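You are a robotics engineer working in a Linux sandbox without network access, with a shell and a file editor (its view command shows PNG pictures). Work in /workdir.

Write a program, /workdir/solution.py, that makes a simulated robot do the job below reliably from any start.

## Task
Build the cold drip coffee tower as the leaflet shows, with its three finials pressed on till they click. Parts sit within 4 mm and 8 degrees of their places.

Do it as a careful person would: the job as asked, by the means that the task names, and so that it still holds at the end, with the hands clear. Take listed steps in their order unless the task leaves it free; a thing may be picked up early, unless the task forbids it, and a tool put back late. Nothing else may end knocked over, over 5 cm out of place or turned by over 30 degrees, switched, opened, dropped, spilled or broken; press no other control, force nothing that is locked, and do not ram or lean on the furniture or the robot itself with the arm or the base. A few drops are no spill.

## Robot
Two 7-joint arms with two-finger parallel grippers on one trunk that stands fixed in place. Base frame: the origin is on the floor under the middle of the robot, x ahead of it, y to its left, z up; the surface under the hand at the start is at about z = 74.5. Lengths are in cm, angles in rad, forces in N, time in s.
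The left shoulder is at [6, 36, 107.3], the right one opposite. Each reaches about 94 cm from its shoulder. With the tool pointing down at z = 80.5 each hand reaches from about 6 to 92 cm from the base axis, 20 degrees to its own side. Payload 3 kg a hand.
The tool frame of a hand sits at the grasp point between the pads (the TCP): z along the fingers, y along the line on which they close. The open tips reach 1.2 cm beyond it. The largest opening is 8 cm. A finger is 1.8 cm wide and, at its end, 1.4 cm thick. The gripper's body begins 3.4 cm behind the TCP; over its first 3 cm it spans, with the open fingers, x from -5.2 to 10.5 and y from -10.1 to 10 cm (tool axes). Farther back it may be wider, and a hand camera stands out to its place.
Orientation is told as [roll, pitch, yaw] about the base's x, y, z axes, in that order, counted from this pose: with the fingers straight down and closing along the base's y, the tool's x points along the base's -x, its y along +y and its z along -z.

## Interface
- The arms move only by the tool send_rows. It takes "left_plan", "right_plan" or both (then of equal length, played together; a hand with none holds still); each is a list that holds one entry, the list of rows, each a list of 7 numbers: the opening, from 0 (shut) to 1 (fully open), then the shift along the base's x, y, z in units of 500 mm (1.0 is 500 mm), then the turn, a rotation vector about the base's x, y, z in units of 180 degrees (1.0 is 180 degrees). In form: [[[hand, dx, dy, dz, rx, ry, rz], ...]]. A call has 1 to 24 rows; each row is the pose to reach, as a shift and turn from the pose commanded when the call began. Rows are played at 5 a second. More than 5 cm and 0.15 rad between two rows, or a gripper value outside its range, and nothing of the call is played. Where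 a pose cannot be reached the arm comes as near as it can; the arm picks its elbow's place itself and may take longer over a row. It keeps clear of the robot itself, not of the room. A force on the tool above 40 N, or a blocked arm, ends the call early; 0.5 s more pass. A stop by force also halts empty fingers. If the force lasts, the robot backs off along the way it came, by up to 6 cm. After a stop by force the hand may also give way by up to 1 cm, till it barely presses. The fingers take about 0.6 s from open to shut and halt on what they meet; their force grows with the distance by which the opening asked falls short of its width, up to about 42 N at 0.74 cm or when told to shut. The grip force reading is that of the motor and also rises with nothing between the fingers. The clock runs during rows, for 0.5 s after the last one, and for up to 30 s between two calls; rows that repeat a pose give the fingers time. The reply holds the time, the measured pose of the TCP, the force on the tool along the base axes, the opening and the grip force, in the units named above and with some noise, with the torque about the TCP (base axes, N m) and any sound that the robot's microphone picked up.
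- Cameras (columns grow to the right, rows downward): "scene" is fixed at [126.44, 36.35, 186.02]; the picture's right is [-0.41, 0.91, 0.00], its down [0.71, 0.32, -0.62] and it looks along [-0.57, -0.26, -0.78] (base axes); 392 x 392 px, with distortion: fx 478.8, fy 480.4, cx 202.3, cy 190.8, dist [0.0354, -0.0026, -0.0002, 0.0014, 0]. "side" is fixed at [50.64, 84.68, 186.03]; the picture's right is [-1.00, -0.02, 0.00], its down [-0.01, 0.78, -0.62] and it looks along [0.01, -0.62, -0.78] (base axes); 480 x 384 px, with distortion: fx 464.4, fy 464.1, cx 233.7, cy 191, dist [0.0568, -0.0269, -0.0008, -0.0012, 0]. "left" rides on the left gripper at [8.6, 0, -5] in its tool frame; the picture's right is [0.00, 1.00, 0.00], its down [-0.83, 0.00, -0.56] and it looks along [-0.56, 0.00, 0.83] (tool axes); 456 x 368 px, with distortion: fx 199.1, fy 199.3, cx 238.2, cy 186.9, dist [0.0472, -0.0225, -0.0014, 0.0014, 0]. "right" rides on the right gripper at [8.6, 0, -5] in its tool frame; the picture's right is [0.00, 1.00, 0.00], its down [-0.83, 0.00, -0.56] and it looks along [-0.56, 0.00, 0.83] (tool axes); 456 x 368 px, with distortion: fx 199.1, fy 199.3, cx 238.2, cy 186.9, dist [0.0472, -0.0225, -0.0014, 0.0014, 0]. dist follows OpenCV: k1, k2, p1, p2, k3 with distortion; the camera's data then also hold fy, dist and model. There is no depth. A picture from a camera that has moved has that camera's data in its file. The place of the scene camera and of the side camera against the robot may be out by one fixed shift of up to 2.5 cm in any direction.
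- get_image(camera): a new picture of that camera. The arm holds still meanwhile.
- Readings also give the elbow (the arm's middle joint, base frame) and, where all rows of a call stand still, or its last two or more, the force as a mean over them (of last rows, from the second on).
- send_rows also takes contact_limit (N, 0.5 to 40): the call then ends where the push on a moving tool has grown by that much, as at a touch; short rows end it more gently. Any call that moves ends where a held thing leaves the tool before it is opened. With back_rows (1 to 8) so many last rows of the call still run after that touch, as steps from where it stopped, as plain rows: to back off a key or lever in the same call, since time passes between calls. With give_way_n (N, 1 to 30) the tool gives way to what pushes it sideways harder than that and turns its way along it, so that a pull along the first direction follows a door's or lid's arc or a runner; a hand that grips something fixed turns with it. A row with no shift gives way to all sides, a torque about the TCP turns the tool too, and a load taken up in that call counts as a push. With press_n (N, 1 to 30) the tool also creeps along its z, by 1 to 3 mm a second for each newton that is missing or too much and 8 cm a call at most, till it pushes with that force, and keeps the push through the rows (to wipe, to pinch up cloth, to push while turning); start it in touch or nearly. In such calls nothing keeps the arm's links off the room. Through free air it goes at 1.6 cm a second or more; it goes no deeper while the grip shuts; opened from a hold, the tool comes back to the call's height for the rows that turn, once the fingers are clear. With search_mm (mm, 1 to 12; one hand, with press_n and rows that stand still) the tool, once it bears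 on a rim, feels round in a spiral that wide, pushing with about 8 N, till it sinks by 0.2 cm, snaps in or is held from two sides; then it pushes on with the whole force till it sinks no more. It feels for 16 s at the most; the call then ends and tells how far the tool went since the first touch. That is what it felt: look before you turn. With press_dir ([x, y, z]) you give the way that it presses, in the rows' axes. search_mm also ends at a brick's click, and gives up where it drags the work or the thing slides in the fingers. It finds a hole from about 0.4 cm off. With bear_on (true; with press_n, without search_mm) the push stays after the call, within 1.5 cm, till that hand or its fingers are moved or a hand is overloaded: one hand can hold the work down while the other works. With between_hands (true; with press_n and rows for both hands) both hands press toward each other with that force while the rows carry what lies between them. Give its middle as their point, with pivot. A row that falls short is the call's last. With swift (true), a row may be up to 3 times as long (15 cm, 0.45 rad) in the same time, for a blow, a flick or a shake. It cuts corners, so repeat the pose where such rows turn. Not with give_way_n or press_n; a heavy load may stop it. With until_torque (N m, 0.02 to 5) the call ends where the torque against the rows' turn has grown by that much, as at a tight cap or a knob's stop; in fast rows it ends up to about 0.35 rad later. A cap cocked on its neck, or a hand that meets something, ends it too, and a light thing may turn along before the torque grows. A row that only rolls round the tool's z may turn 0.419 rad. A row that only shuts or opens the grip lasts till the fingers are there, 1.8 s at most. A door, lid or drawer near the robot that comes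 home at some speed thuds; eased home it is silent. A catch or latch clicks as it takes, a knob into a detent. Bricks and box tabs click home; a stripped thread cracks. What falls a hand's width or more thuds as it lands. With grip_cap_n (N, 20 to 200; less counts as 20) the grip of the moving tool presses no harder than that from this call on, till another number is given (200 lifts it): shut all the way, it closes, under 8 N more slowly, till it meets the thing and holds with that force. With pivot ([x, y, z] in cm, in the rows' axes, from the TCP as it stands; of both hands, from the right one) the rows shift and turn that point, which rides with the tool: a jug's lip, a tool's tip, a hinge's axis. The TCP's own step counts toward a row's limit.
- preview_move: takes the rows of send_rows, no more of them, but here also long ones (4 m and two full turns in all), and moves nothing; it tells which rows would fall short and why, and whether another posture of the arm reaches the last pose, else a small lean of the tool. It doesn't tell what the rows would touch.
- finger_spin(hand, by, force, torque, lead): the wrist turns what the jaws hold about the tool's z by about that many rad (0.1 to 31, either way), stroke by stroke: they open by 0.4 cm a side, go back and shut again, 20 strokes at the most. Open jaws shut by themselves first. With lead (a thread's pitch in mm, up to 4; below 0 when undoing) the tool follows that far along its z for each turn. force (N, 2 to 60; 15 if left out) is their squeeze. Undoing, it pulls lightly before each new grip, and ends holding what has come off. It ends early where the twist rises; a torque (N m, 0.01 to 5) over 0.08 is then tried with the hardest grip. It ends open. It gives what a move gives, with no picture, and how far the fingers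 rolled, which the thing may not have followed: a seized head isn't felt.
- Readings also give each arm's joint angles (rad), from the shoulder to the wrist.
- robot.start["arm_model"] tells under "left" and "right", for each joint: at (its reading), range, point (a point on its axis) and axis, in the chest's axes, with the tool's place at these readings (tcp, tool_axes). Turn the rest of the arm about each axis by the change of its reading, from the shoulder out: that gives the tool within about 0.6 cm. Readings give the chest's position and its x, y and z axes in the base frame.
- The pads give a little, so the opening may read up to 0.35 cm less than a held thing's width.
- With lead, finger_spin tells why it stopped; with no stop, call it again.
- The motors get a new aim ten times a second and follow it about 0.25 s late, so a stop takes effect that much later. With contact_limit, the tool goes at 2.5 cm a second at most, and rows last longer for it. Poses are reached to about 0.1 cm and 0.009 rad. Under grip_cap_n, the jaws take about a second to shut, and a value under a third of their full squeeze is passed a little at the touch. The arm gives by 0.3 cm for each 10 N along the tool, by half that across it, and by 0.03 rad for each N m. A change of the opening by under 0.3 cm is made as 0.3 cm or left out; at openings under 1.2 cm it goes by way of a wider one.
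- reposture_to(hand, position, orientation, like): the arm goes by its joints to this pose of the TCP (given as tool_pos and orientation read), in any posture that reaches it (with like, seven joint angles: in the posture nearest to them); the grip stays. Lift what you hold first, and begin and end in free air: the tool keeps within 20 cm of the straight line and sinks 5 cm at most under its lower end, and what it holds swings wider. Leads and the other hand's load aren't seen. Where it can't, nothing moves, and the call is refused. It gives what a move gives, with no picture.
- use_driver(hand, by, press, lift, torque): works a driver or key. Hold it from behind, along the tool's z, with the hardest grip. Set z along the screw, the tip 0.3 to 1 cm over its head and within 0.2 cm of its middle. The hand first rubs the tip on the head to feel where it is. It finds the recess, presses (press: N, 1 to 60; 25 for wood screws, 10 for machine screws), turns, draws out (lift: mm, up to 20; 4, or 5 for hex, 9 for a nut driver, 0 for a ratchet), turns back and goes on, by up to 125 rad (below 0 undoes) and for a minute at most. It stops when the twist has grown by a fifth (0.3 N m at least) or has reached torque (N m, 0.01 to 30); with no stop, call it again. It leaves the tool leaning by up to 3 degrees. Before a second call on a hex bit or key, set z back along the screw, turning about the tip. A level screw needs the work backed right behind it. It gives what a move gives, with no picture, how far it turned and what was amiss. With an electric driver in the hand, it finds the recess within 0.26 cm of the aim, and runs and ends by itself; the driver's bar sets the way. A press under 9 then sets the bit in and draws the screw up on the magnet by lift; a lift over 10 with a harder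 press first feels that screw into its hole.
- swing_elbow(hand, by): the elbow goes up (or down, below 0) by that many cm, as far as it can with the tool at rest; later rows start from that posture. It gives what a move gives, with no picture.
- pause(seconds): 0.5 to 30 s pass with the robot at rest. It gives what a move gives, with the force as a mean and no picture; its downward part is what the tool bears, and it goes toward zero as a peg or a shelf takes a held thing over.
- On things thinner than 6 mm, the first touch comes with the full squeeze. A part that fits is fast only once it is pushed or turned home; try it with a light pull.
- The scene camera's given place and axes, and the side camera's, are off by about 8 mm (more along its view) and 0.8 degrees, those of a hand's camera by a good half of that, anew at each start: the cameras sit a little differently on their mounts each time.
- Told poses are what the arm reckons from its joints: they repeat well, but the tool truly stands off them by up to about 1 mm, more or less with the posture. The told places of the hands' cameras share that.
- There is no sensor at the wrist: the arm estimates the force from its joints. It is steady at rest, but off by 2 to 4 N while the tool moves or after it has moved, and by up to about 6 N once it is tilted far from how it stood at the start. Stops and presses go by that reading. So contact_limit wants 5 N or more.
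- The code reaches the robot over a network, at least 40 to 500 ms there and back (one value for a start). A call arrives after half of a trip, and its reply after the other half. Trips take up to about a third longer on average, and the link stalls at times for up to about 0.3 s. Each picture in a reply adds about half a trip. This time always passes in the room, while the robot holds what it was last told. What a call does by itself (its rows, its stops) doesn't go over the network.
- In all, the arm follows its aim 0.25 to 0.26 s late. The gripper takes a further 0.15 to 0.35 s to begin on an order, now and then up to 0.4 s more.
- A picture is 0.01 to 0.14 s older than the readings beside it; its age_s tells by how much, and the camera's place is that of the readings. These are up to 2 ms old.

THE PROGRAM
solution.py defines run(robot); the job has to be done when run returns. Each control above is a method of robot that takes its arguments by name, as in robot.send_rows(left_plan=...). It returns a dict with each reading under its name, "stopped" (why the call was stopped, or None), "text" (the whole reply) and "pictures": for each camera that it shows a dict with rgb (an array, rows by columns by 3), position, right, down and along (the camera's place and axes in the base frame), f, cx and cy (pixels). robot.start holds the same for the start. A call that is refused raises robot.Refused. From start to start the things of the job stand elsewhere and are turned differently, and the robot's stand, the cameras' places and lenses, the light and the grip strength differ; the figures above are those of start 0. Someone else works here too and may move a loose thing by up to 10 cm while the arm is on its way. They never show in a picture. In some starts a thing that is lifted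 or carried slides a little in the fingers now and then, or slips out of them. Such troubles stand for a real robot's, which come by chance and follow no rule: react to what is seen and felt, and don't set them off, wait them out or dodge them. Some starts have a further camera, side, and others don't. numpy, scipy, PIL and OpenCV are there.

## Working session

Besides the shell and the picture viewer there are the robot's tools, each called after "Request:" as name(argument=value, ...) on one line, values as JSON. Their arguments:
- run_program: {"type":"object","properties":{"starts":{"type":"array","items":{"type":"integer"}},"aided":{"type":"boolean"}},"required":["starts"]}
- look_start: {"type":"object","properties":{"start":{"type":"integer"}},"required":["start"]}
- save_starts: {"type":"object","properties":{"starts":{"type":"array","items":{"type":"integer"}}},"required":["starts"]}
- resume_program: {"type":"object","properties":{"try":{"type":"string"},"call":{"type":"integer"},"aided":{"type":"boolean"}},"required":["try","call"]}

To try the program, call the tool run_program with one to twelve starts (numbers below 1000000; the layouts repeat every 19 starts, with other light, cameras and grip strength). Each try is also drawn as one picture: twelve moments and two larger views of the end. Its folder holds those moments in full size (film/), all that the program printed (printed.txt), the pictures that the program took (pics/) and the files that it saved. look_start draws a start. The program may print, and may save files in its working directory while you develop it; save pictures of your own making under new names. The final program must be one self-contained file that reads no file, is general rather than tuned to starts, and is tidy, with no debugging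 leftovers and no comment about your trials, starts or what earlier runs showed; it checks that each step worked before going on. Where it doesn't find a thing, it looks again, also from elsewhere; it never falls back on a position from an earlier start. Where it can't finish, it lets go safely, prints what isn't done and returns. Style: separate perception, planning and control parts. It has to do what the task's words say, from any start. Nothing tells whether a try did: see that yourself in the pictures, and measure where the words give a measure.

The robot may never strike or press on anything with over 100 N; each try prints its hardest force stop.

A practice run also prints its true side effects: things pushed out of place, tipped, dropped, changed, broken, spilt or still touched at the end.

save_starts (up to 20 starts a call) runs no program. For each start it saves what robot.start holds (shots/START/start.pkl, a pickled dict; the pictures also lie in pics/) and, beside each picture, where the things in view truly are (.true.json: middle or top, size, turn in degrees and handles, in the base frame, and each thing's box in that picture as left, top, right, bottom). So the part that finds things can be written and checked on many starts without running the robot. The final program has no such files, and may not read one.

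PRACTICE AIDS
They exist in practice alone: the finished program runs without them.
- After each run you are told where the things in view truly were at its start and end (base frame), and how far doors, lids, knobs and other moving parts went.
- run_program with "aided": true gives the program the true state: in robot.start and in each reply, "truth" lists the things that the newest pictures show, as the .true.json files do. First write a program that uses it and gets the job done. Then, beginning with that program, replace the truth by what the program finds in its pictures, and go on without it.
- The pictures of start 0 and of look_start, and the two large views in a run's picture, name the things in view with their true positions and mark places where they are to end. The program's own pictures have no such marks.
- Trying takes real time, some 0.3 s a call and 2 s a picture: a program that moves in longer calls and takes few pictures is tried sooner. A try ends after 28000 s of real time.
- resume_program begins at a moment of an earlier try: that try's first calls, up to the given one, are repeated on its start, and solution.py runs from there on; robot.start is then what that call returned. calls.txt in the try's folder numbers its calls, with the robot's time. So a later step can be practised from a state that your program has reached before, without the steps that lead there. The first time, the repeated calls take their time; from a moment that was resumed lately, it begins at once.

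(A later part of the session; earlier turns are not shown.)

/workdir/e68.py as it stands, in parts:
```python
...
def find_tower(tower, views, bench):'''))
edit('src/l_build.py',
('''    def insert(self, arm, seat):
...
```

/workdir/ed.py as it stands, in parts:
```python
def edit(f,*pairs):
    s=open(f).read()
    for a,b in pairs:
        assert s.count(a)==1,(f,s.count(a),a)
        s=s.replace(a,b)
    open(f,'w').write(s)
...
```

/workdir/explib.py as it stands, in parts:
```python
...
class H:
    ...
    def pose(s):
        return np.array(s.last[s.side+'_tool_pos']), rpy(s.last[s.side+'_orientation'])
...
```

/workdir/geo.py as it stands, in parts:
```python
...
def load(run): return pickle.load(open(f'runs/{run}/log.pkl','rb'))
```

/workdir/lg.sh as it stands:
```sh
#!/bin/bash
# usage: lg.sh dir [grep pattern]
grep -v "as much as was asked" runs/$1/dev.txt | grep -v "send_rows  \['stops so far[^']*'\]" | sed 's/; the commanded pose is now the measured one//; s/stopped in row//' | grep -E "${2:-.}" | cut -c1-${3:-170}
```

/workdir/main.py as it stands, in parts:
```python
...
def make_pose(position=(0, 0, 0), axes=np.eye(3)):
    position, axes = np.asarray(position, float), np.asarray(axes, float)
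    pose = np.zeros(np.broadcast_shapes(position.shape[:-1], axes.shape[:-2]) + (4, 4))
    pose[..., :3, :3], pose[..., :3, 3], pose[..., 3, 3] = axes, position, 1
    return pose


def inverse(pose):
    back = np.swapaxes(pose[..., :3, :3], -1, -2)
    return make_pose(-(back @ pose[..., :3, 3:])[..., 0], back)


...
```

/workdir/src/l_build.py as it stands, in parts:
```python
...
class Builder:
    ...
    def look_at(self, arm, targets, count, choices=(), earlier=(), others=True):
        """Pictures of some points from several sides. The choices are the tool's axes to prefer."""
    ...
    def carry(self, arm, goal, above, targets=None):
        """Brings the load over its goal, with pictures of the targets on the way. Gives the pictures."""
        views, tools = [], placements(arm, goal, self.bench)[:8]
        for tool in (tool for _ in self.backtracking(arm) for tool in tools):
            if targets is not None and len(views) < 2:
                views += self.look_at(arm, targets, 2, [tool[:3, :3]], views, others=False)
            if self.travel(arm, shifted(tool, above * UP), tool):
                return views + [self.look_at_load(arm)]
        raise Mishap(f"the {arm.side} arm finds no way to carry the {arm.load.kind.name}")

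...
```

```bash
cd /workdir && cat > t96.py <<'E'
import pickle,glob,numpy as np,re,collections
import main as m
for f in sorted(glob.glob('runs/0[2-4]*/log.pkl')):
    if f[5:8]<'024': continue
    L=pickle.load(open(f,'rb')); V=[l for l in L if l['ev']=='view']
    T=[l for l in open(f[:-7]+'dev.txt') if '  tower ' in l]; E=[l for l in L if l['ev']=='tower']
    for e,t in zip(E,T):
        v=V[e['views'][-1]]
        if not v['load']: continue
        p=v['pic']; told=m.make_pose(p['position'],np.array([p['right'],p['down'],p['along']]).T); tool=told@m.inverse(m.CAMERA_IN_TOOL)
        if tool[2,0]<-0.45 or 'False' in t or len(e['views'])<3: print(f[5:-8],v['load'][0],len(e['views']),'xz %.2f'%tool[2,0],t.split('tower')[1][:11])
E
python t96.py | awk '{k=$1" "$2; if(k!=p) print; p=k}'
```

```text
024_start23 FINIAL 3 xz -1.00  True 0.42 
024_start26 FINIAL 1 xz 0.87  True 0.65 
024_start32 LONG_POST 2 xz 0.00  True 0.66 
024_start38 FINIAL 3 xz -0.97  True 0.60 
027_start44 FLASK 3 xz -0.71  True 0.66 
027_start46 GROUNDS_GLASS 3 xz -0.50  True 0.56 
027_start48 FINIAL 1 xz 0.86  True 0.57 
027_start48 FLASK 2 xz 0.97  True 0.53 
027_start52 FLASK 2 xz 0.87  True 0.54 
028_start45 FLASK 1 xz 0.97  False 0.31
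028_start51 LONG_POST 2 xz 0.01  True 0.62 
028_start51 FLASK 3 xz -0.50  True 0.63 
028_start57 GROUNDS_GLASS 2 xz 0.97  True 0.66 
028_start61 FINIAL 3 xz -1.00  True 0.57 
030_start63 GROUNDS_GLASS 2 xz 0.87  True 0.61 
030_start64 FLASK 1 xz 0.97  True 0.62 
030_start66 FINIAL 2 xz 0.01  True 0.60 
030_start67 FLASK 2 xz 0.96  True 0.65 
032_start70 LONG_POST 2 xz -0.00  True 0.59 
032_start71 FLASK 1 xz 0.96  False 0.00
032_start72 FINIAL 3 xz -1.00  True 0.48 
033_start76 GROUNDS_GLASS 2 xz 0.97  True 0.57 
033_start78 DECK 3 xz 0.00  False 0.29
033_start80 FINIAL 3 xz -1.00  True 0.51 
034_start81 SHORT_POST 1 xz 0.96  True 0.68 
034_start81 GROUNDS_GLASS 3 xz -0.70  True 0.64 
035_start78 LONG_POST 2 xz 0.00  True 0.52 
035_start83 FLASK 1 xz 0.96  True 0.76 
035_start84 GROUNDS_GLASS 3 xz -0.49  True 0.61 
043_start89 LONG_POST 2 xz 0.00  True 0.54 
043_start90 SHORT_POST 3 xz 0.01  False 0.36
043_start90 FLASK 2 xz 0.87  True 0.57 
044_start128 FLASK 1 xz 0.96  False 0.00
044_start129 FINIAL 3 xz -0.97  True 0.64 
044_start92 FLASK 1 xz 0.96  False 0.00
044_start99 FINIAL 3 xz -1.00  True 0.40 
```

```bash
cd /workdir && cat > e72.py <<'E'
from ed import edit
edit('src/l_build.py',
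('''                views += self.look_at(arm, targets, 2, [tool[:3, :3]], views, others=False)
''','''                views += self.look_at(arm, targets, 2, [tool[:3, :3]], views, others=False)
                views = views or self.look_at(arm, targets, 2, [arm.pose[:3, :3]], others=False)
'''))
E
python e72.py; python mk.py dev; for s in 93 94 96 97 98; do echo == $s; ./lg.sh 044_start$s "MISHAP|search_|GONE|INSEAT|NOWAY|EASE|REPOST|RETRACE|PUTBY|BLOCKER|DRAG|REFUSED" 200; done; grep -h "left -\?[0-9]" runs/044*/dev.txt | awk '{print $NF}' | sort -n | sed -n '1,3p;$p' | tr '\n' ' '; grep -c "first touch" runs/044*/dev.txt
```

```text
== 93
299s c206 p62 MISHAP the short post slipped out of the left hand
315s c222 p66 search_near short post ['[58.12 10.86 83.13] err[0.02 0.26 0.13] t0.0/0 s0.74', '[62.62  1.13 83.13] err[0.02 0.23 0.13] t0.0/0 s0.78', '[73.59 32.89 82.01] err[-0.01  0.29  0.21] t0.2/0
315s c222 p66 BLOCKER short post None
472s c322 p93 PUTBY grounds glass [65.   56.99 77.44] [ 1.    0.01 -0.  ]
762s c505 p145 REPOSTURE right
883s c582 p166 REPOSTURE right
1063s c706 p198 PUTBY flask [ 61.01 -46.98  77.49] [ 1.   -0.01 -0.  ]
== 94
168s c119 p36 search_table {}
269s c180 p52 PUTBY finial [ 54.   -37.04  75.41] [-0.71 -0.7   0.01]
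294s c200 p58 GONE lid [56.94 -6.17 76.78] err[ 1.74  2.63 -0.22] t0.8/0 s0.70
294s c200 p58 MISHAP the lid has been moved
307s c212 p62 search_near lid ['[55.19 -8.63 77.04] err[-0.01  0.17  0.04] t1.0/0 s0.77']
307s c212 p62 BLOCKER carafe None
1011s c692 p199 REPOSTURE right
== 96
145s c79 p24 GONE finial [ 49.79 -19.49  76.56] err[5.19 0.01 0.06] t0.0/0 s0.82
145s c79 p24 MISHAP the finial has been moved
163s c93 p28 search_near finial ['[ 44.57 -19.57  76.53] err[-0.03 -0.07  0.03] t0.0/0 s0.81', '[ 46.31 -12.2   76.53] err[ 0.01 -0.1   0.03] t0.0/0 s0.81', '[ 49.62 -16.46  76.55] err[ 3.32 -4.36  0.
452s c253 p75 REPOSTURE left
672s c369 p107 REPOSTURE left
== 97
515s c287 p82 PUTBY grounds glass [66.06 52.01 77.35] [ 1. -0. -0.]
638s c351 p100 MISHAP the filter stone slipped out of the left hand
652s c362 p103 INSEAT filter stone 3 NONE
667s c374 p107 search_near filter stone ['[69.98  2.18 78.24] err[-0.12  0.08  0.14] t0.8/0 s0.64']
667s c374 p107 BLOCKER filter stone None
934s c518 p148 REPOSTURE right
1122s c620 p175 MISHAP the finial slipped out of the right hand
1143s c636 p179 search_near finial ['[ 50.37 -22.99  76.57] err[-10.93   4.41   0.07] t0.0/88 s0.78', '[ 60.55  -5.29 102.18] err[0.05 0.11 0.08] t0.0/0 s0.76', '[ 61.37 -27.43  76.41] err[ 0.07 -0.03
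1143s c636 p179 BLOCKER finial None
== 98
163s c112 p33 MISHAP the finial slipped out of the right hand
178s c128 p37 search_near finial ['[ 48.2  -23.31  76.54] err[ 0.1  -0.11  0.04] t0.0/0 s0.75', '[ 52.35 -19.15  76.48] err[ 4.25  4.05 -0.02] t0.0/0 s0.69', '[ 61.34 -53.95  75.28] err[ 0.14 -0.05 -0
178s c128 p37 BLOCKER carafe None
191s c139 p40 GONE finial [ 52.35 -19.15  76.48] err[ 4.25  4.05 -0.02] t0.0/0 s0.69
191s c139 p40 MISHAP the finial has been moved
208s c153 p44 search_near finial ['[ 48.2  -23.31  76.54] err[ 0.1  -0.11  0.04] t0.0/0 s0.75', '[ 61.34 -53.95  75.28] err[ 0.14 -0.05 -0.12] t119.8/113 s0.66', '[ 46.82 -18.08  76.5 ] err[-1.28  5.1
213s c155 p44 BLOCKER carafe None
781s c528 p150 REPOSTURE right
1061s c726 p203 PUTBY flask [ 57.98 -52.1   77.46] [1. 0. 0.]
1160s c788 p219 MISHAP the lid slipped out of the right hand
1173s c802 p223 search_near lid ['[ 49.6  -20.18  76.96] err[ 0.1   0.02 -0.04] t0.5/0 s0.75']
1173s c802 p223 BLOCKER lid None
-0.13 -0.13 -0.12 0.17 runs/044_start128/dev.txt:0
runs/044_start129/dev.txt:0
runs/044_start92/dev.txt:0
runs/044_start93/dev.txt:0
runs/044_start94/dev.txt:0
runs/044_start95/dev.txt:0
runs/044_start96/dev.txt:0
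runs/044_start97/dev.txt:0
runs/044_start98/dev.txt:0
runs/044_start99/dev.txt:0
```

Request:
run_program(starts=[131,132,133,134,135,136,137,138,139,140,141,147], aided=true)

```text
start 131: the program ran to its end; ended at 1309 s after 761 calls; force stops 0; side effects: none; picture: runs/045_start131/film.png
truly, at the start (base frame, cm): drip tower base middle [57.5, 4.5, 76.3], turned -126.0 degrees; drip carafe middle [63.7, 23.3, 79.3], turned -58.0 degrees; short tower post middle [73.6, 32.7, 81.8], turned -90.0 degrees; long tower post middle [73.0, -13.0, 82.4], turned -90.0 degrees; short tower post middle [73.5, 28.2, 81.8], turned -90.0 degrees; long tower post middle [73.0, -17.5, 82.4], turned -90.0 degrees; short tower post middle [73.5, 23.7, 81.8], turned -90.0 degrees; long tower post middle [73.0, -22.0, 82.4], turned -90.0 degrees; tower deck middle [57.1, 39.9, 77.1], turned -90.0 degrees; tower deck middle [56.5, -29.2, 77.1], turned -90.0 degrees; grounds glass middle [82.2, 49.2, 77.3], turned 119.0 degrees; filter stone middle [51.8, 24.4, 79.1], turned 92.0 degrees; water flask middle [76.7, -36.9, 80.4], turned 159.0 degrees; flask lid middle [64.5, -15.5, 77.0], turned -90.0 degrees; finial middle [58.2, -18.1, 76.5], turned -40.0 degrees; finial middle [52.9, -10.9, 76.5], turned 120.0 degrees
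truly, at the end (base frame, cm): drip tower base middle [57.5, 4.5, 76.3], turned -126.0 degrees; drip carafe middle [57.6, 4.5, 80.5], turned -59.0 degrees; short tower post middle [51.9, 1.9, 83.0], turned -54.0 degrees; long tower post middle [62.6, 0.9, 94.9], turned -76.0 degrees; short tower post middle [62.6, 0.9, 83.0], turned -44.0 degrees; long tower post middle [51.9, 1.9, 95.0], turned -59.0 degrees; short tower post middle [58.1, 10.7, 83.0], turned -96.0 degrees; long tower post middle [58.1, 10.8, 95.0], turned -67.0 degrees; tower deck middle [57.5, 4.6, 100.6], turned -125.0 degrees; tower deck middle [57.5, 4.5, 87.6], turned -126.0 degrees; grounds glass middle [57.5, 4.5, 89.8], turned 132.0 degrees; filter stone middle [57.6, 4.5, 92.0], turned 83.0 degrees; water flask middle [57.5, 4.6, 102.9], turned 157.0 degrees; flask lid middle [57.5, 4.6, 109.5], turned -91.0 degrees; finial middle [51.9, 1.9, 102.1], turned -40.0 degrees; finial middle [62.6, 0.9, 102.1], turned 119.0 degrees
Trying again: the filter stone has shifted
Trying again: the filter stone is not where it was
The tower is built.

start 132: the program ran to its end; ended at 1120 s after 743 calls; force stops 0; side effects: none; picture: runs/045_start132/film.png
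truly, at the start (base frame, cm): drip tower base middle [49.8, 16.0, 76.3], turned -97.0 degrees; drip carafe middle [50.8, 31.5, 79.3], turned -75.0 degrees; short tower post middle [60.5, 42.2, 81.8], turned -93.0 degrees; long tower post middle [65.6, -4.6, 82.4], turned -96.0 degrees; short tower post middle [60.3, 37.7, 81.8], turned -93.0 degrees; long tower post middle [65.1, -9.1, 82.4], turned -96.0 degrees; short tower post middle [60.1, 33.2, 81.8], turned -93.0 degrees; long tower post middle [64.7, -13.6, 82.4], turned -96.0 degrees; tower deck middle [44.3, 50.1, 77.1], turned -93.0 degrees; tower deck middle [47.5, -19.0, 77.1], turned -96.0 degrees; grounds glass middle [63.5, 48.3, 79.9], turned -83.0 degrees; filter stone middle [42.3, 29.5, 78.6], turned 94.0 degrees; water flask middle [75.7, -28.6, 77.5], turned -114.0 degrees; flask lid middle [56.9, -6.2, 77.0], turned -96.0 degrees; finial middle [45.8, 5.0, 75.5], turned -179.0 degrees; finial middle [44.5, -4.9, 76.5], turned 98.0 degrees
truly, at the end (base frame, cm): drip tower base middle [49.8, 16.0, 76.3], turned -97.0 degrees; drip carafe middle [49.8, 16.0, 80.5], turned -72.0 degrees; short tower post middle [55.9, 15.3, 83.0], turned -145.0 degrees; long tower post middle [46.1, 11.1, 94.9], turned -91.0 degrees; short tower post middle [46.0, 11.0, 83.0], turned -121.0 degrees; long tower post middle [47.4, 21.7, 94.9], turned -91.0 degrees; short tower post middle [47.3, 21.7, 83.0], turned -86.0 degrees; long tower post middle [55.9, 15.3, 94.9], turned -104.0 degrees; tower deck middle [49.8, 16.0, 100.6], turned -97.0 degrees; tower deck middle [49.7, 16.0, 87.6], turned -97.0 degrees; grounds glass middle [49.8, 16.0, 89.8], turned -84.0 degrees; filter stone middle [49.8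, 15.9, 92.0], turned 92.0 degrees; water flask middle [49.8, 16.1, 102.9], turned -93.0 degrees; flask lid middle [49.8, 16.1, 109.5], turned -97.0 degrees; finial middle [55.9, 15.3, 102.1], turned 85.0 degrees; finial middle [47.4, 21.7, 102.1], turned 98.0 degrees
The tower is built.

start 133: the program ran to its end; ended at 1098 s after 738 calls; force stops 0; side effects: none; picture: runs/045_start133/film.png
truly, at the start (base frame, cm): drip tower base middle [44.1, 3.4, 76.3], turned 85.0 degrees; drip carafe middle [51.9, 23.2, 79.3], turned -86.0 degrees; short tower post middle [62.9, 30.4, 81.8], turned -86.0 degrees; long tower post middle [63.0, -14.3, 82.4], turned -96.0 degrees; short tower post middle [63.2, 25.9, 81.8], turned -86.0 degrees; long tower post middle [62.5, -18.7, 82.4], turned -96.0 degrees; short tower post middle [63.5, 21.5, 81.8], turned -86.0 degrees; long tower post middle [62.0, -23.2, 82.4], turned -96.0 degrees; tower deck middle [46.0, 36.5, 77.1], turned -86.0 degrees; tower deck middle [44.8, -28.6, 77.1], turned -96.0 degrees; grounds glass middle [74.6, 38.3, 77.3], turned 104.0 degrees; filter stone middle [36.3, 23.6, 78.6], turned 28.0 degrees; water flask middle [65.1, -33.0, 80.4], turned 3.0 degrees; flask lid middle [54.3, -15.8, 77.0], turned -96.0 degrees; finial middle [46.0, -10.5, 76.5], turned -60.0 degrees; finial middle [41.7, -16.2, 76.5], turned -90.0 degrees
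truly, at the end (base frame, cm): drip tower base middle [44.1, 3.4, 76.3], turned 85.0 degrees; drip carafe middle [44.1, 3.4, 80.5], turned -116.0 degrees; short tower post middle [46.7, -2.2, 83.0], turned -103.0 degrees; long tower post middle [46.7, -2.2, 94.9], turned -96.0 degrees; short tower post middle [37.9, 4.0, 83.0], turned -38.0 degrees; long tower post middle [37.9, 4.0, 94.9], turned -84.0 degrees; short tower post middle [47.7, 8.5, 83.0], turned -130.0 degrees; long tower post middle [47.7, 8.5, 94.9], turned -26.0 degrees; tower deck middle [44.1, 3.5, 100.6], turned -155.0 degrees; tower deck middle [44.1, 3.4, 87.6], turned 84.0 degrees; grounds glass middle [44.1, 3.4, 89.8], turned 164.0 degrees; filter stone middle [44.1, 3.4, 92.0], turned 29.0 degrees; water flask middle [44.1, 3.5, 102.9], turned 13.0 degrees; flask lid middle [44.1, 3.5, 109.5], turned -94.0 degrees; finial middle [46.7, -2.2, 102.1], turned -60.0 degrees; finial middle [47.6, 8.5, 102.1], turned -86.0 degrees
Trying again: the long post slipped out of the right hand
The tower is built.

start 134: the program ran to its end; ended at 1254 s after 711 calls; force stops 0; side effects: none; picture: runs/045_start134/film.png
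truly, at the start (base frame, cm): drip tower base middle [54.8, 3.6, 76.3], turned -102.0 degrees; drip carafe middle [61.8, 18.6, 79.0], turned 179.0 degrees; short tower post middle [69.6, 31.5, 81.8], turned -89.0 degrees; long tower post middle [67.2, -12.4, 82.4], turned -85.0 degrees; short tower post middle [69.6, 27.0, 81.8], turned -89.0 degrees; long tower post middle [67.6, -16.9, 82.4], turned -85.0 degrees; short tower post middle [69.6, 22.5, 81.8], turned -89.0 degrees; long tower post middle [68.1, -21.4, 82.4], turned -85.0 degrees; tower deck middle [53.0, 38.6, 77.1], turned -89.0 degrees; tower deck middle [52.3, -30.1, 77.1], turned -85.0 degrees; grounds glass middle [69.5, 56.1, 77.3], turned -173.0 degrees; filter stone middle [46.8, 18.2, 78.7], turned -141.0 degrees; water flask middle [73.7, -34.6, 80.4], turned 88.0 degrees; flask lid middle [59.0, -15.7, 77.0], turned -85.0 degrees; finial middle [46.3, -12.1, 76.5], turned 38.0 degrees; finial middle [44.6, -19.5, 76.5], turned -107.0 degrees
truly, at the end (base frame, cm): drip tower base middle [54.8, 3.6, 76.3], turned -102.0 degrees; drip carafe middle [54.8, 3.6, 80.5], turned -178.0 degrees; short tower post middle [50.7, -1.0, 83.0], turned -90.0 degrees; long tower post middle [50.7, -1.0, 94.9], turned -88.0 degrees; short tower post middle [60.8, 2.3, 83.0], turned -15.0 degrees; long tower post middle [60.8, 2.4, 94.9], turned -99.0 degrees; short tower post middle [52.8, 9.5, 83.0], turned -89.0 degrees; long tower post middle [52.8, 9.5, 94.9], turned -40.0 degrees; tower deck middle [54.8, 3.7, 100.6], turned -102.0 degrees; tower deck middle [54.8, 3.6, 87.6], turned -102.0 degrees; grounds glass middle [54.8, 3.5, 89.8], turned 142.0 degrees; filter stone middle [54.9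, 3.5, 92.0], turned -138.0 degrees; water flask middle [54.8, 3.8, 102.9], turned 96.0 degrees; flask lid middle [54.7, 3.8, 109.5], turned -84.0 degrees; finial middle [50.7, -1.0, 102.1], turned 38.0 degrees; finial middle [60.8, 2.4, 102.1], turned -108.0 degrees
Trying again: the finial is not where it was
The tower is built.

start 135: the program ran to its end; ended at 1153 s after 721 calls; force stops 0; side effects: none; picture: runs/045_start135/film.png
truly, at the start (base frame, cm): drip tower base middle [58.6, 0.5, 76.3], turned 79.0 degrees; drip carafe middle [64.7, 18.5, 79.3], turned 161.0 degrees; short tower post middle [74.2, 27.6, 81.8], turned -91.0 degrees; long tower post middle [73.0, -18.0, 82.4], turned -90.0 degrees; short tower post middle [74.1, 23.1, 81.8], turned -91.0 degrees; long tower post middle [73.0, -22.5, 82.4], turned -90.0 degrees; short tower post middle [74.0, 18.6, 81.8], turned -91.0 degrees; long tower post middle [73.0, -27.0, 82.4], turned -90.0 degrees; tower deck middle [57.9, 35.1, 77.1], turned -91.0 degrees; tower deck middle [56.5, -34.2, 77.1], turned -90.0 degrees; grounds glass middle [82.7, 31.0, 77.3], turned -130.0 degrees; filter stone middle [49.3, 23.0, 79.1], turned -15.0 degrees; water flask middle [75.6, -43.4, 80.4], turned 113.0 degrees; flask lid middle [66.3, -19.9, 77.0], turned -153.0 degrees; finial middle [58.1, -22.4, 76.5], turned -4.0 degrees; finial middle [59.8, -14.3, 75.5], turned -92.0 degrees
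truly, at the end (base frame, cm): drip tower base middle [58.6, 0.5, 76.3], turned 79.0 degrees; drip carafe middle [58.6, 0.5, 80.5], turned 157.0 degrees; short tower post middle [60.6, -5.3, 83.0], turned -104.0 degrees; long tower post middle [60.6, -5.3, 94.9], turned -84.0 degrees; short tower post middle [52.6, 1.8, 83.0], turned -30.0 degrees; long tower post middle [52.6, 1.7, 94.9], turned -91.0 degrees; short tower post middle [62.7, 5.2, 83.0], turned -131.0 degrees; long tower post middle [62.7, 5.1, 94.9], turned -95.0 degrees; tower deck middle [58.6, 0.5, 100.6], turned -161.0 degrees; tower deck middle [58.7, 0.5, 87.6], turned -41.0 degrees; grounds glass middle [58.6, 0.5, 89.8], turned -121.0 degrees; filter stone middle [58.6, 0.5, 92.0], turned -19.0 degrees; water flask middle [58.7, 0.5, 102.9], turned 121.0 degrees; flask lid middle [58.6, 0.5, 109.5], turned -153.0 degrees; finial middle [52.6, 1.7, 102.1], turned -4.0 degrees; finial middle [60.6, -5.3, 102.1], turned -92.0 degrees
The tower is built.

start 136: the program ran to its end; ended at 1744 s after 1124 calls; force stops 0; side effects: dt finial1 on the floor; picture: runs/045_start136/film.png
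truly, at the start (base frame, cm): drip tower base middle [58.9, -1.2, 76.3], turned -77.0 degrees; drip carafe middle [60.8, 13.9, 79.0], turned 69.0 degrees; short tower post middle [68.0, 27.0, 81.8], turned -90.0 degrees; long tower post middle [68.1, -17.7, 82.4], turned -89.0 degrees; short tower post middle [68.0, 22.5, 81.8], turned -90.0 degrees; long tower post middle [68.3, -22.2, 82.4], turned -89.0 degrees; short tower post middle [68.0, 18.0, 81.8], turned -90.0 degrees; long tower post middle [68.4, -26.7, 82.4], turned -89.0 degrees; tower deck middle [51.5, 34.2, 77.1], turned -90.0 degrees; tower deck middle [52.1, -34.4, 77.1], turned -89.0 degrees; grounds glass middle [75.2, 41.9, 77.7], turned 98.0 degrees; filter stone middle [47.2, 22.9, 79.1], turned -178.0 degrees; water flask middle [82.3, -38.0, 77.5], turned 92.0 degrees; flask lid middle [59.7, -20.5, 77.0], turned -89.0 degrees; finial middle [52.9, -13.5, 75.5], turned -168.0 degrees; finial middle [48.1, -23.3, 76.5], turned -116.0 degrees
truly, at the end (base frame, cm): drip tower base middle [67.0, -2.7, 76.3], turned -83.0 degrees; drip carafe middle [67.0, -2.9, 80.5], turned 47.0 degrees; short tower post middle [64.6, -8.5, 83.0], turned -139.0 degrees; long tower post middle [64.6, -8.4, 94.9], turned -87.0 degrees; short tower post middle [73.1, -1.9, 83.0], turned 165.0 degrees; long tower post middle [73.2, -1.9, 95.0], turned -90.0 degrees; short tower post middle [63.2, 2.2, 83.1], turned -58.0 degrees; long tower post middle [63.2, 2.2, 95.0], turned -111.0 degrees; tower deck middle [67.0, -2.7, 100.6], turned 158.0 degrees; tower deck middle [67.0, -2.8, 87.6], turned -83.0 degrees; grounds glass middle [67.0, -2.7, 89.8], turned 93.0 degrees; filter stone middle [67.0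, -2.7, 92.0], turned -178.0 degrees; water flask middle [82.3, -38.0, 77.5], turned 92.0 degrees; flask lid middle [59.7, -20.5, 77.0], turned -89.0 degrees; finial middle [34.5, -18.4, 1.0], turned 37.0 degrees; finial middle [73.2, -1.9, 102.1], turned -111.0 degrees
Trying again: the base is not where it was
Trying again: the short post slipped out of the left hand
Trying again: the short post slipped out of the left hand
Trying again: the left arm finds no way to carry the deck
Trying again: the finial slipped out of the right hand
Giving up: no finial is to be found
Not done: finial, flask, lid.

start 137: the program ran to its end; ended at 1056 s after 690 calls; force stops 0; side effects: none; picture: runs/045_start137/film.png
truly, at the start (base frame, cm): drip tower base middle [57.9, 5.8, 76.3], turned 63.0 degrees; drip carafe middle [62.7, 26.0, 79.3], turned -112.0 degrees; short tower post middle [71.2, 32.4, 81.8], turned -89.0 degrees; long tower post middle [72.1, -13.3, 82.4], turned -89.0 degrees; short tower post middle [71.3, 27.9, 81.8], turned -89.0 degrees; long tower post middle [72.2, -17.8, 82.4], turned -89.0 degrees; short tower post middle [71.4, 23.4, 81.8], turned -89.0 degrees; long tower post middle [72.3, -22.3, 82.4], turned -89.0 degrees; tower deck middle [54.5, 39.2, 77.1], turned -89.0 degrees; tower deck middle [56.0, -29.9, 77.1], turned -89.0 degrees; grounds glass middle [69.4, 43.3, 80.1], turned -89.0 degrees; filter stone middle [50.9, 25.4, 79.1], turned -89.0 degrees; water flask middle [77.5, -29.6, 80.4], turned 100.0 degrees; flask lid middle [64.0, -12.2, 77.0], turned -132.0 degrees; finial middle [57.9, -19.1, 76.5], turned 99.0 degrees; finial middle [56.4, -15.3, 76.5], turned -3.0 degrees
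truly, at the end (base frame, cm): drip tower base middle [57.9, 5.8, 76.3], turned 63.0 degrees; drip carafe middle [58.0, 5.7, 80.5], turned -140.0 degrees; short tower post middle [63.1, 9.2, 83.0], turned -168.0 degrees; long tower post middle [58.3, -0.4, 94.9], turned -85.0 degrees; short tower post middle [58.3, -0.4, 83.0], turned -74.0 degrees; long tower post middle [52.4, 8.5, 94.9], turned -88.0 degrees; short tower post middle [52.4, 8.5, 83.0], turned -79.0 degrees; long tower post middle [63.1, 9.2, 95.0], turned -103.0 degrees; tower deck middle [58.0, 5.7, 87.6], turned -56.0 degrees; tower deck middle [58.0, 5.8, 100.6], turned -56.0 degrees; grounds glass middle [58.1, 5.7, 89.8], turned -89.0 degrees; filter stone middle [58.1, 5.7, 92.0], turned -88.0 degrees; water flask middle [58.0, 5.8, 102.9], turned 108.0 degrees; flask lid middle [58.0, 5.8, 109.5], turned -132.0 degrees; finial middle [63.1, 9.2, 102.1], turned 94.0 degrees; finial middle [52.4, 8.5, 102.1], turned -3.0 degrees
The tower is built.

start 138: the program ran to its end; ended at 1292 s after 764 calls; force stops 0; side effects: none; picture: runs/045_start138/film.png
truly, at the start (base frame, cm): drip tower base middle [50.7, 9.9, 76.3], turned 75.0 degrees; drip carafe middle [48.9, 30.9, 79.3], turned -90.0 degrees; short tower post middle [63.0, 37.0, 81.8], turned -92.0 degrees; long tower post middle [64.1, -8.8, 82.4], turned -93.0 degrees; short tower post middle [63.0, 32.5, 81.8], turned -90.0 degrees; long tower post middle [63.8, -13.3, 82.4], turned -93.0 degrees; short tower post middle [63.0, 28.0, 81.8], turned -90.0 degrees; long tower post middle [63.6, -17.8, 82.4], turned -93.0 degrees; tower deck middle [46.5, 44.2, 77.1], turned -90.0 degrees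; tower deck middle [46.7, -24.1, 77.1], turned -93.0 degrees; grounds glass middle [77.2, 43.9, 77.3], turned 34.0 degrees; filter stone middle [67.5, 54.2, 78.6], turned 61.0 degrees; water flask middle [59.0, -34.7, 80.4], turned -167.0 degrees; flask lid middle [55.5, -10.9, 77.0], turned -93.0 degrees; finial middle [42.8, -7.7, 76.5], turned 127.0 degrees; finial middle [57.0, -3.6, 75.5], turned 164.0 degrees
truly, at the end (base frame, cm): drip tower base middle [50.7, 9.9, 76.3], turned 75.0 degrees; drip carafe middle [50.7, 9.8, 80.5], turned -93.0 degrees; short tower post middle [44.7, 11.4, 83.0], turned -80.0 degrees; long tower post middle [52.3, 3.9, 94.9], turned -93.0 degrees; short tower post middle [55.1, 14.3, 83.0], turned -102.0 degrees; long tower post middle [44.7, 11.4, 94.9], turned -87.0 degrees; short tower post middle [52.3, 3.9, 83.0], turned -90.0 degrees; long tower post middle [55.1, 14.3, 94.9], turned -105.0 degrees; tower deck middle [50.7, 9.8, 100.6], turned -165.0 degrees; tower deck middle [50.8, 9.8, 87.6], turned 75.0 degrees; grounds glass middle [50.7, 9.9, 89.8], turned -60.0 degrees; filter stone middle [50.7, 9.9, 92.0], turned 60.0 degrees; water flask middle [50.7, 9.9, 102.9], turned -164.0 degrees; flask lid middle [50.7, 9.9, 109.5], turned -88.0 degrees; finial middle [44.7, 11.4, 102.1], turned 126.0 degrees; finial middle [55.1, 14.3, 102.1], turned -40.0 degrees
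The tower is built.

start 139: the program ran to its end; ended at 1129 s after 737 calls; force stops 0; side effects: none; picture: runs/045_start139/film.png
truly, at the start (base frame, cm): drip tower base middle [56.6, 11.7, 76.3], turned 27.0 degrees; drip carafe middle [57.7, 30.4, 79.3], turned 34.0 degrees; short tower post middle [65.8, 36.8, 81.8], turned -92.0 degrees; long tower post middle [68.0, -8.0, 82.4], turned -90.0 degrees; short tower post middle [65.7, 32.3, 81.8], turned -92.0 degrees; long tower post middle [68.0, -12.5, 82.4], turned -90.0 degrees; short tower post middle [65.5, 27.8, 81.8], turned -92.0 degrees; long tower post middle [68.0, -17.0, 82.4], turned -90.0 degrees; tower deck middle [49.6, 44.6, 77.1], turned -92.0 degrees; tower deck middle [51.5, -24.2, 77.1], turned -90.0 degrees; grounds glass middle [69.7, 59.9, 77.3], turned -17.0 degrees; filter stone middle [48.3, 30.3, 79.1], turned 159.0 degrees; water flask middle [81.6, -20.3, 77.5], turned 99.0 degrees; flask lid middle [59.5, -10.5, 77.0], turned -90.0 degrees; finial middle [52.0, -8.0, 76.5], turned -90.0 degrees; finial middle [52.9, -12.5, 76.5], turned -114.0 degrees
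truly, at the end (base frame, cm): drip tower base middle [56.6, 11.7, 76.3], turned 27.0 degrees; drip carafe middle [56.7, 11.7, 80.5], turned 4.0 degrees; short tower post middle [62.8, 11.4, 83.0], turned -57.0 degrees; long tower post middle [53.3, 6.4, 94.9], turned -87.0 degrees; short tower post middle [53.3, 6.4, 83.0], turned -126.0 degrees; long tower post middle [62.8, 11.4, 94.9], turned -88.0 degrees; short tower post middle [53.8, 17.2, 83.0], turned -93.0 degrees; long tower post middle [53.8, 17.2, 94.9], turned -64.0 degrees; tower deck middle [56.7, 11.7, 100.6], turned -93.0 degrees; tower deck middle [56.6, 11.7, 87.6], turned -92.0 degrees; grounds glass middle [56.7, 11.5, 89.8], turned 50.0 degrees; filter stone middle [56.7, 11.5, 92.0], turned 161.0 degrees; water flask middle [56.7, 11.6, 102.9], turned 123.0 degrees; flask lid middle [56.7, 11.6, 109.5], turned -87.0 degrees; finial middle [53.8, 17.2, 102.1], turned -90.0 degrees; finial middle [62.8, 11.4, 102.1], turned -114.0 degrees
The tower is built.

start 140: the program ran to its end; ended at 1234 s after 816 calls; force stops 0; side effects: none; picture: runs/045_start140/film.png
truly, at the start (base frame, cm): drip tower base middle [46.5, 10.6, 76.3], turned -98.0 degrees; drip carafe middle [42.3, 27.4, 79.3], turned 42.0 degrees; short tower post middle [56.5, 35.7, 81.8], turned -99.0 degrees; long tower post middle [58.0, -8.0, 82.4], turned -90.0 degrees; short tower post middle [55.8, 31.3, 81.8], turned -99.0 degrees; long tower post middle [58.0, -12.5, 82.4], turned -90.0 degrees; short tower post middle [55.0, 26.9, 81.8], turned -99.0 degrees; long tower post middle [58.0, -17.0, 82.4], turned -90.0 degrees; tower deck middle [41.4, 45.5, 77.1], turned -99.0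 degrees; tower deck middle [41.5, -24.2, 77.1], turned -90.0 degrees; grounds glass middle [56.8, 59.2, 77.3], turned -12.0 degrees; filter stone middle [35.2, 32.7, 79.1], turned -99.0 degrees; water flask middle [63.0, -32.2, 80.4], turned 72.0 degrees; flask lid middle [50.3, -7.4, 77.0], turned -116.0 degrees; finial middle [43.5, -10.1, 76.5], turned 145.0 degrees; finial middle [36.1, -13.6, 76.5], turned 130.0 degrees
truly, at the end (base frame, cm): drip tower base middle [46.4, 10.6, 76.3], turned -98.0 degrees; drip carafe middle [46.4, 10.6, 80.5], turned 39.0 degrees; short tower post middle [52.6, 9.7, 83.0], turned -73.0 degrees; long tower post middle [52.6, 9.7, 94.9], turned -86.0 degrees; short tower post middle [44.1, 16.3, 83.0], turned -92.0 degrees; long tower post middle [42.7, 5.7, 94.9], turned -102.0 degrees; short tower post middle [42.7, 5.6, 83.0], turned -117.0 degrees; long tower post middle [44.1, 16.4, 94.9], turned -38.0 degrees; tower deck middle [46.5, 10.6, 87.6], turned -97.0 degrees; tower deck middle [46.5, 10.6, 100.6], turned 142.0 degrees; grounds glass middle [46.5, 10.7, 89.8], turned -22.0 degrees; filter stone middle [46.5, 10.7, 92.0], turned -100.0 degrees; water flask middle [46.5, 10.6, 102.9], turned 81.0 degrees; flask lid middle [46.4, 10.7, 109.5], turned -118.0 degrees; finial middle [52.6, 9.7, 102.1], turned 146.0 degrees; finial middle [44.1, 16.4, 102.1], turned 131.0 degrees
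Trying again: the filter stone has shifted
Trying again: a long post is no longer in its place
The tower is built.

start 141: the program ran to its end; ended at 1457 s after 792 calls; force stops 0; side effects: none; picture: runs/045_start141/film.png
truly, at the start (base frame, cm): drip tower base middle [37.6, 3.0, 76.3], turned -87.0 degrees; drip carafe middle [41.5, 24.1, 79.3], turned -87.0 degrees; short tower post middle [52.6, 31.2, 81.8], turned -87.0 degrees; long tower post middle [51.6, -13.1, 82.4], turned -91.0 degrees; short tower post middle [52.8, 26.7, 81.8], turned -87.0 degrees; long tower post middle [51.5, -17.6, 82.4], turned -91.0 degrees; short tower post middle [53.1, 22.2, 81.8], turned -87.0 degrees; long tower post middle [51.4, -22.1, 82.4], turned -91.0 degrees; tower deck middle [35.7, 37.4, 77.1], turned -87.0 degrees; tower deck middle [34.7, -28.9, 77.1], turned -91.0 degrees; grounds glass middle [58.6, 38.1, 77.7], turned -5.0 degrees; filter stone middle [32.5, 23.5, 79.1], turned -87.0 degrees; water flask middle [54.9, -28.1, 80.4], turned 72.0 degrees; flask lid middle [44.8, -15.8, 77.0], turned -91.0 degrees; finial middle [28.1, -18.1, 76.5], turned -111.0 degrees; finial middle [29.2, -10.8, 76.5], turned 21.0 degrees
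truly, at the end (base frame, cm): drip tower base middle [37.6, 3.0, 76.3], turned -87.0 degrees; drip carafe middle [37.6, 2.9, 80.5], turned -116.0 degrees; short tower post middle [34.2, 8.2, 83.0], turned -98.0 degrees; long tower post middle [34.8, -2.6, 94.9], turned -85.0 degrees; short tower post middle [34.8, -2.6, 83.0], turned -87.0 degrees; long tower post middle [43.8, 3.3, 94.9], turned -97.0 degrees; short tower post middle [43.8, 3.3, 83.0], turned -52.0 degrees; long tower post middle [34.2, 8.1, 94.9], turned -79.0 degrees; tower deck middle [37.6, 3.0, 87.6], turned -87.0 degrees; tower deck middle [37.6, 2.9, 100.6], turned 153.0 degrees; grounds glass middle [37.7, 3.0, 89.8], turned -82.0 degrees; filter stone middle [37.6, 3.0, 92.0], turned -84.0 degrees; water flask middle [37.7, 2.9, 102.9], turned 80.0 degrees; flask lid middle [37.7, 2.9, 109.5], turned -91.0 degrees; finial middle [34.2, 8.1, 102.1], turned -110.0 degrees; finial middle [34.8, -2.6, 102.1], turned 26.0 degrees
Trying again: the filter stone has shifted
Trying again: a finial has not clicked
The tower is built.

start 147: the program ran to its end; ended at 1296 s after 766 calls; force stops 0; side effects: none; picture: runs/045_start147/film.png
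truly, at the start (base frame, cm): drip tower base middle [43.7, 2.7, 76.3], turned 178.0 degrees; drip carafe middle [49.5, 26.8, 79.3], turned -95.0 degrees; short tower post middle [61.6, 32.2, 81.8], turned -95.0 degrees; long tower post middle [58.0, -13.0, 82.4], turned -90.0 degrees; short tower post middle [61.1, 27.7, 81.8], turned -95.0 degrees; long tower post middle [58.0, -17.5, 82.4], turned -90.0 degrees; short tower post middle [60.7, 23.2, 81.8], turned -95.0 degrees; long tower post middle [58.0, -22.0, 82.4], turned -90.0 degrees; tower deck middle [45.8, 40.9, 77.1], turned -95.0 degrees; tower deck middle [41.5, -29.2, 77.1], turned -90.0 degrees; grounds glass middle [61.1, 43.3, 80.1], turned -95.0 degrees; filter stone middle [40.8, 24.3, 79.1], turned 76.0 degrees; water flask middle [71.1, -28.4, 77.5], turned 107.0 degrees; flask lid middle [49.5, -15.5, 77.0], turned -90.0 degrees; finial middle [53.5, -9.4, 75.5], turned 44.0 degrees; finial middle [42.4, -18.0, 76.5], turned 110.0 degrees
truly, at the end (base frame, cm): drip tower base middle [43.7, 2.7, 76.3], turned 178.0 degrees; drip carafe middle [43.7, 2.7, 80.5], turned -98.0 degrees; short tower post middle [43.5, -3.5, 83.0], turned -136.0 degrees; long tower post middle [43.4, -3.5, 94.9], turned -81.0 degrees; short tower post middle [49.2, 5.7, 83.0], turned -130.0 degrees; long tower post middle [49.2, 5.7, 94.9], turned -95.0 degrees; short tower post middle [38.4, 6.0, 83.0], turned -88.0 degrees; long tower post middle [38.4, 6.1, 94.9], turned -89.0 degrees; tower deck middle [43.7, 2.8, 100.6], turned -62.0 degrees; tower deck middle [43.7, 2.7, 87.6], turned 178.0 degrees; grounds glass middle [43.7, 2.8, 89.8], turned -93.0 degrees; filter stone middle [43.8, 2.8,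 92.0], turned 76.0 degrees; water flask middle [43.7, 2.7, 102.9], turned 148.0 degrees; flask lid middle [43.8, 2.8, 109.5], turned -89.0 degrees; finial middle [49.2, 5.7, 102.1], turned 44.0 degrees; finial middle [38.4, 6.1, 102.1], turned 111.0 degrees
The tower is built.
```

```bash
cd /workdir && ls && cat lg.sh && wc -l src/*.py && ls runs | tail -30
```

```text
__pycache__
ba.py
cache
cam.py
dev.py
devtail.py
droptail.py
e40.py
e41.py
e42.py
e43.py
e44.py
e45.py
e46.py
e47.py
e48.py
e49.py
e50.py
e51.py
e52.py
e53.py
e54.py
e55.py
e56.py
e57.py
e58.py
e59.py
e60.py
e61.py
e62.py
e63.py
e64.py
e65.py
e66.py
e67.py
e68.py
e69.py
e70.py
e71.py
e72.py
ed.py
explib.py
fusstail.py
geo.py
lay.py
leantail.py
lg.sh
main.py
main_old.py
mk.py
mounts.pkl
o1.txt
o2.txt
ph.py
pics
prof.py
resumetail.py
rp.py
rq.py
runs
seattail.py
sheet.py
shots
show.py
solution.py
src
src_013
src_014
src_024
src_027b
src_029
src_031
src_038
src_old
start0
t1.py
t10.py
t11.py
t12.py
t13.py
t14.py
t15.py
t16.py
t17.py
t18.py
t19.py
t2.py
t20.py
t21.py
t22.py
t23.py
t24.py
t25.py
t26.py
t27.py
t28.py
t29.py
t3.py
t30.py
t31.py
t32.py
t33.py
t34.py
t35.py
t36.py
t37.py
t38.py
t39.py
t4.py
t40.py
t41.py
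t42.py
t43.py
t44.py
t45.py
t46.py
t47.py
t48.py
t49.py
t5.py
t50.py
t51.py
t52.py
t53.py
t54.py
t55.py
t56.py
t57.py
t58.py
t6.py
t60.py
t61.py
t62.py
t63.py
t64.py
t65.py
t66.py
t67.py
t68.py
t69.py
t7.py
t70.py
t71.py
t72.py
t73.py
t74.py
t75.py
t76.py
t77.py
t78.py
t79.py
t8.py
t80.py
t81.py
t82.py
t83.py
t84.py
t85.py
t86.py
t87.py
t88.py
t89.py
t9.py
t90.py
t91.py
t92.py
t93.py
t94.py
t95.py
t96.py
u1.py
u2.py
u3.py
u4.py
u5.py
u6.py
unused.py
up.py
v
xp.py
xp2.py
xtail.py
#!/bin/bash
# usage: lg.sh dir [grep pattern]
grep -v "as much as was asked" runs/$1/dev.txt | grep -v "send_rows  \['stops so far[^']*'\]" | sed 's/; the commanded pose is now the measured one//; s/stopped in row//' | grep -E "${2:-.}" | cut -c1-${3:-170}
   100 src/a_head.py
   331 src/b_kit.py
   157 src/c_cam.py
   156 src/d_fit.py
   119 src/e_col.py
   463 src/f_find.py
   214 src/g_track.py
    96 src/h_kin.py
   179 src/i_clear.py
   300 src/j_plan.py
   128 src/k_arm.py
   679 src/l_build.py
  2922 total
039_start130
040_start129
041_start129
042_start129
043_start88
043_start89
043_start90
043_start91
044_start128
044_start129
044_start92
044_start93
044_start94
044_start95
044_start96
044_start97
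044_start98
044_start99
045_start131
045_start132
045_start133
045_start134
045_start135
045_start136
045_start137
045_start138
045_start139
045_start140
045_start141
045_start147
```

```bash
cd /workdir && cat runs/045_start136/printed.txt | head -80; echo ------; wc -l runs/045_start136/dev.txt; ./lg.sh 045_start136 "MISHAP|AMISS|INSEAT|search_" 200 | head -80
```

```text
Trying again: the base is not where it was
Trying again: the short post slipped out of the left hand
Trying again: the short post slipped out of the left hand
Trying again: the left arm finds no way to carry the deck
Trying again: the finial slipped out of the right hand
Giving up: no finial is to be found
Not done: finial, flask, lid.
------
281 runs/045_start136/dev.txt
113s c70 p21 MISHAP the base is not where it was
127s c84 p25 search_near base ['[66.96 -2.73 76.25] err[-0.04 -0.03 -0.05] t0.1/0 s0.67 dyaw0.1']
317s c192 p56 MISHAP the short post slipped out of the left hand
335s c208 p60 search_near short post ['[68.1  27.04 81.9 ] err[0.1  0.04 0.1 ] t0.2/0 s0.71', '[68.1  22.55 81.91] err[0.1  0.05 0.11] t0.1/0 s0.69', '[68.11 18.05 81.91] err[0.11 0.15 0.11] t0.1/0 s0
417s c256 p74 MISHAP the short post slipped out of the left hand
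434s c270 p78 search_near short post ['[68.1  27.04 81.9 ] err[0.1  0.04 0.1 ] t0.2/0 s0.71', '[63.37  2.28 83.09] err[0.07 0.08 0.09] t0.0/0 s0.72', '[61.51 11.58 75.55] err[0.11 0.08 0.05] t89.9/90 
985s c594 p168 AMISS [64.69 -8.31 94.96] err[0.09 0.09 0.06] t0.0/0 s0.55
1006s c599 p168 MISHAP the left arm finds no way to carry the deck
1044s c624 p174 INSEAT long post 3 [64.55 -8.41 94.89] err[-0.05 -0.01 -0.01] t0.2/0 s0.60
1129s c679 p189 MISHAP the finial slipped out of the right hand
1149s c695 p193 search_near finial ['[ 48.05 -23.3   76.5 ] err[-0.05 -0.    0.  ] t11.4/0 s0.67', '[ 52.12 -19.16  76.55] err[4.02 4.14 0.05] t0.0/0 s0.66']
1261s c776 p217 INSEAT finial 3 NONE
1272s c785 p220 INSEAT finial 3 NONE
1280s c794 p223 INSEAT finial 3 NONE
1280s c794 p223 search_table {'finial': 2}
1522s c963 p271 INSEAT finial 3 NONE
1522s c963 p271 search_table {'finial': 2}
1630s c1042 p295 INSEAT finial 3 NONE
1630s c1042 p295 search_table {'finial': 2}
1738s c1122 p319 INSEAT finial 3 NONE
1738s c1122 p319 search_table {'finial': 2}
```

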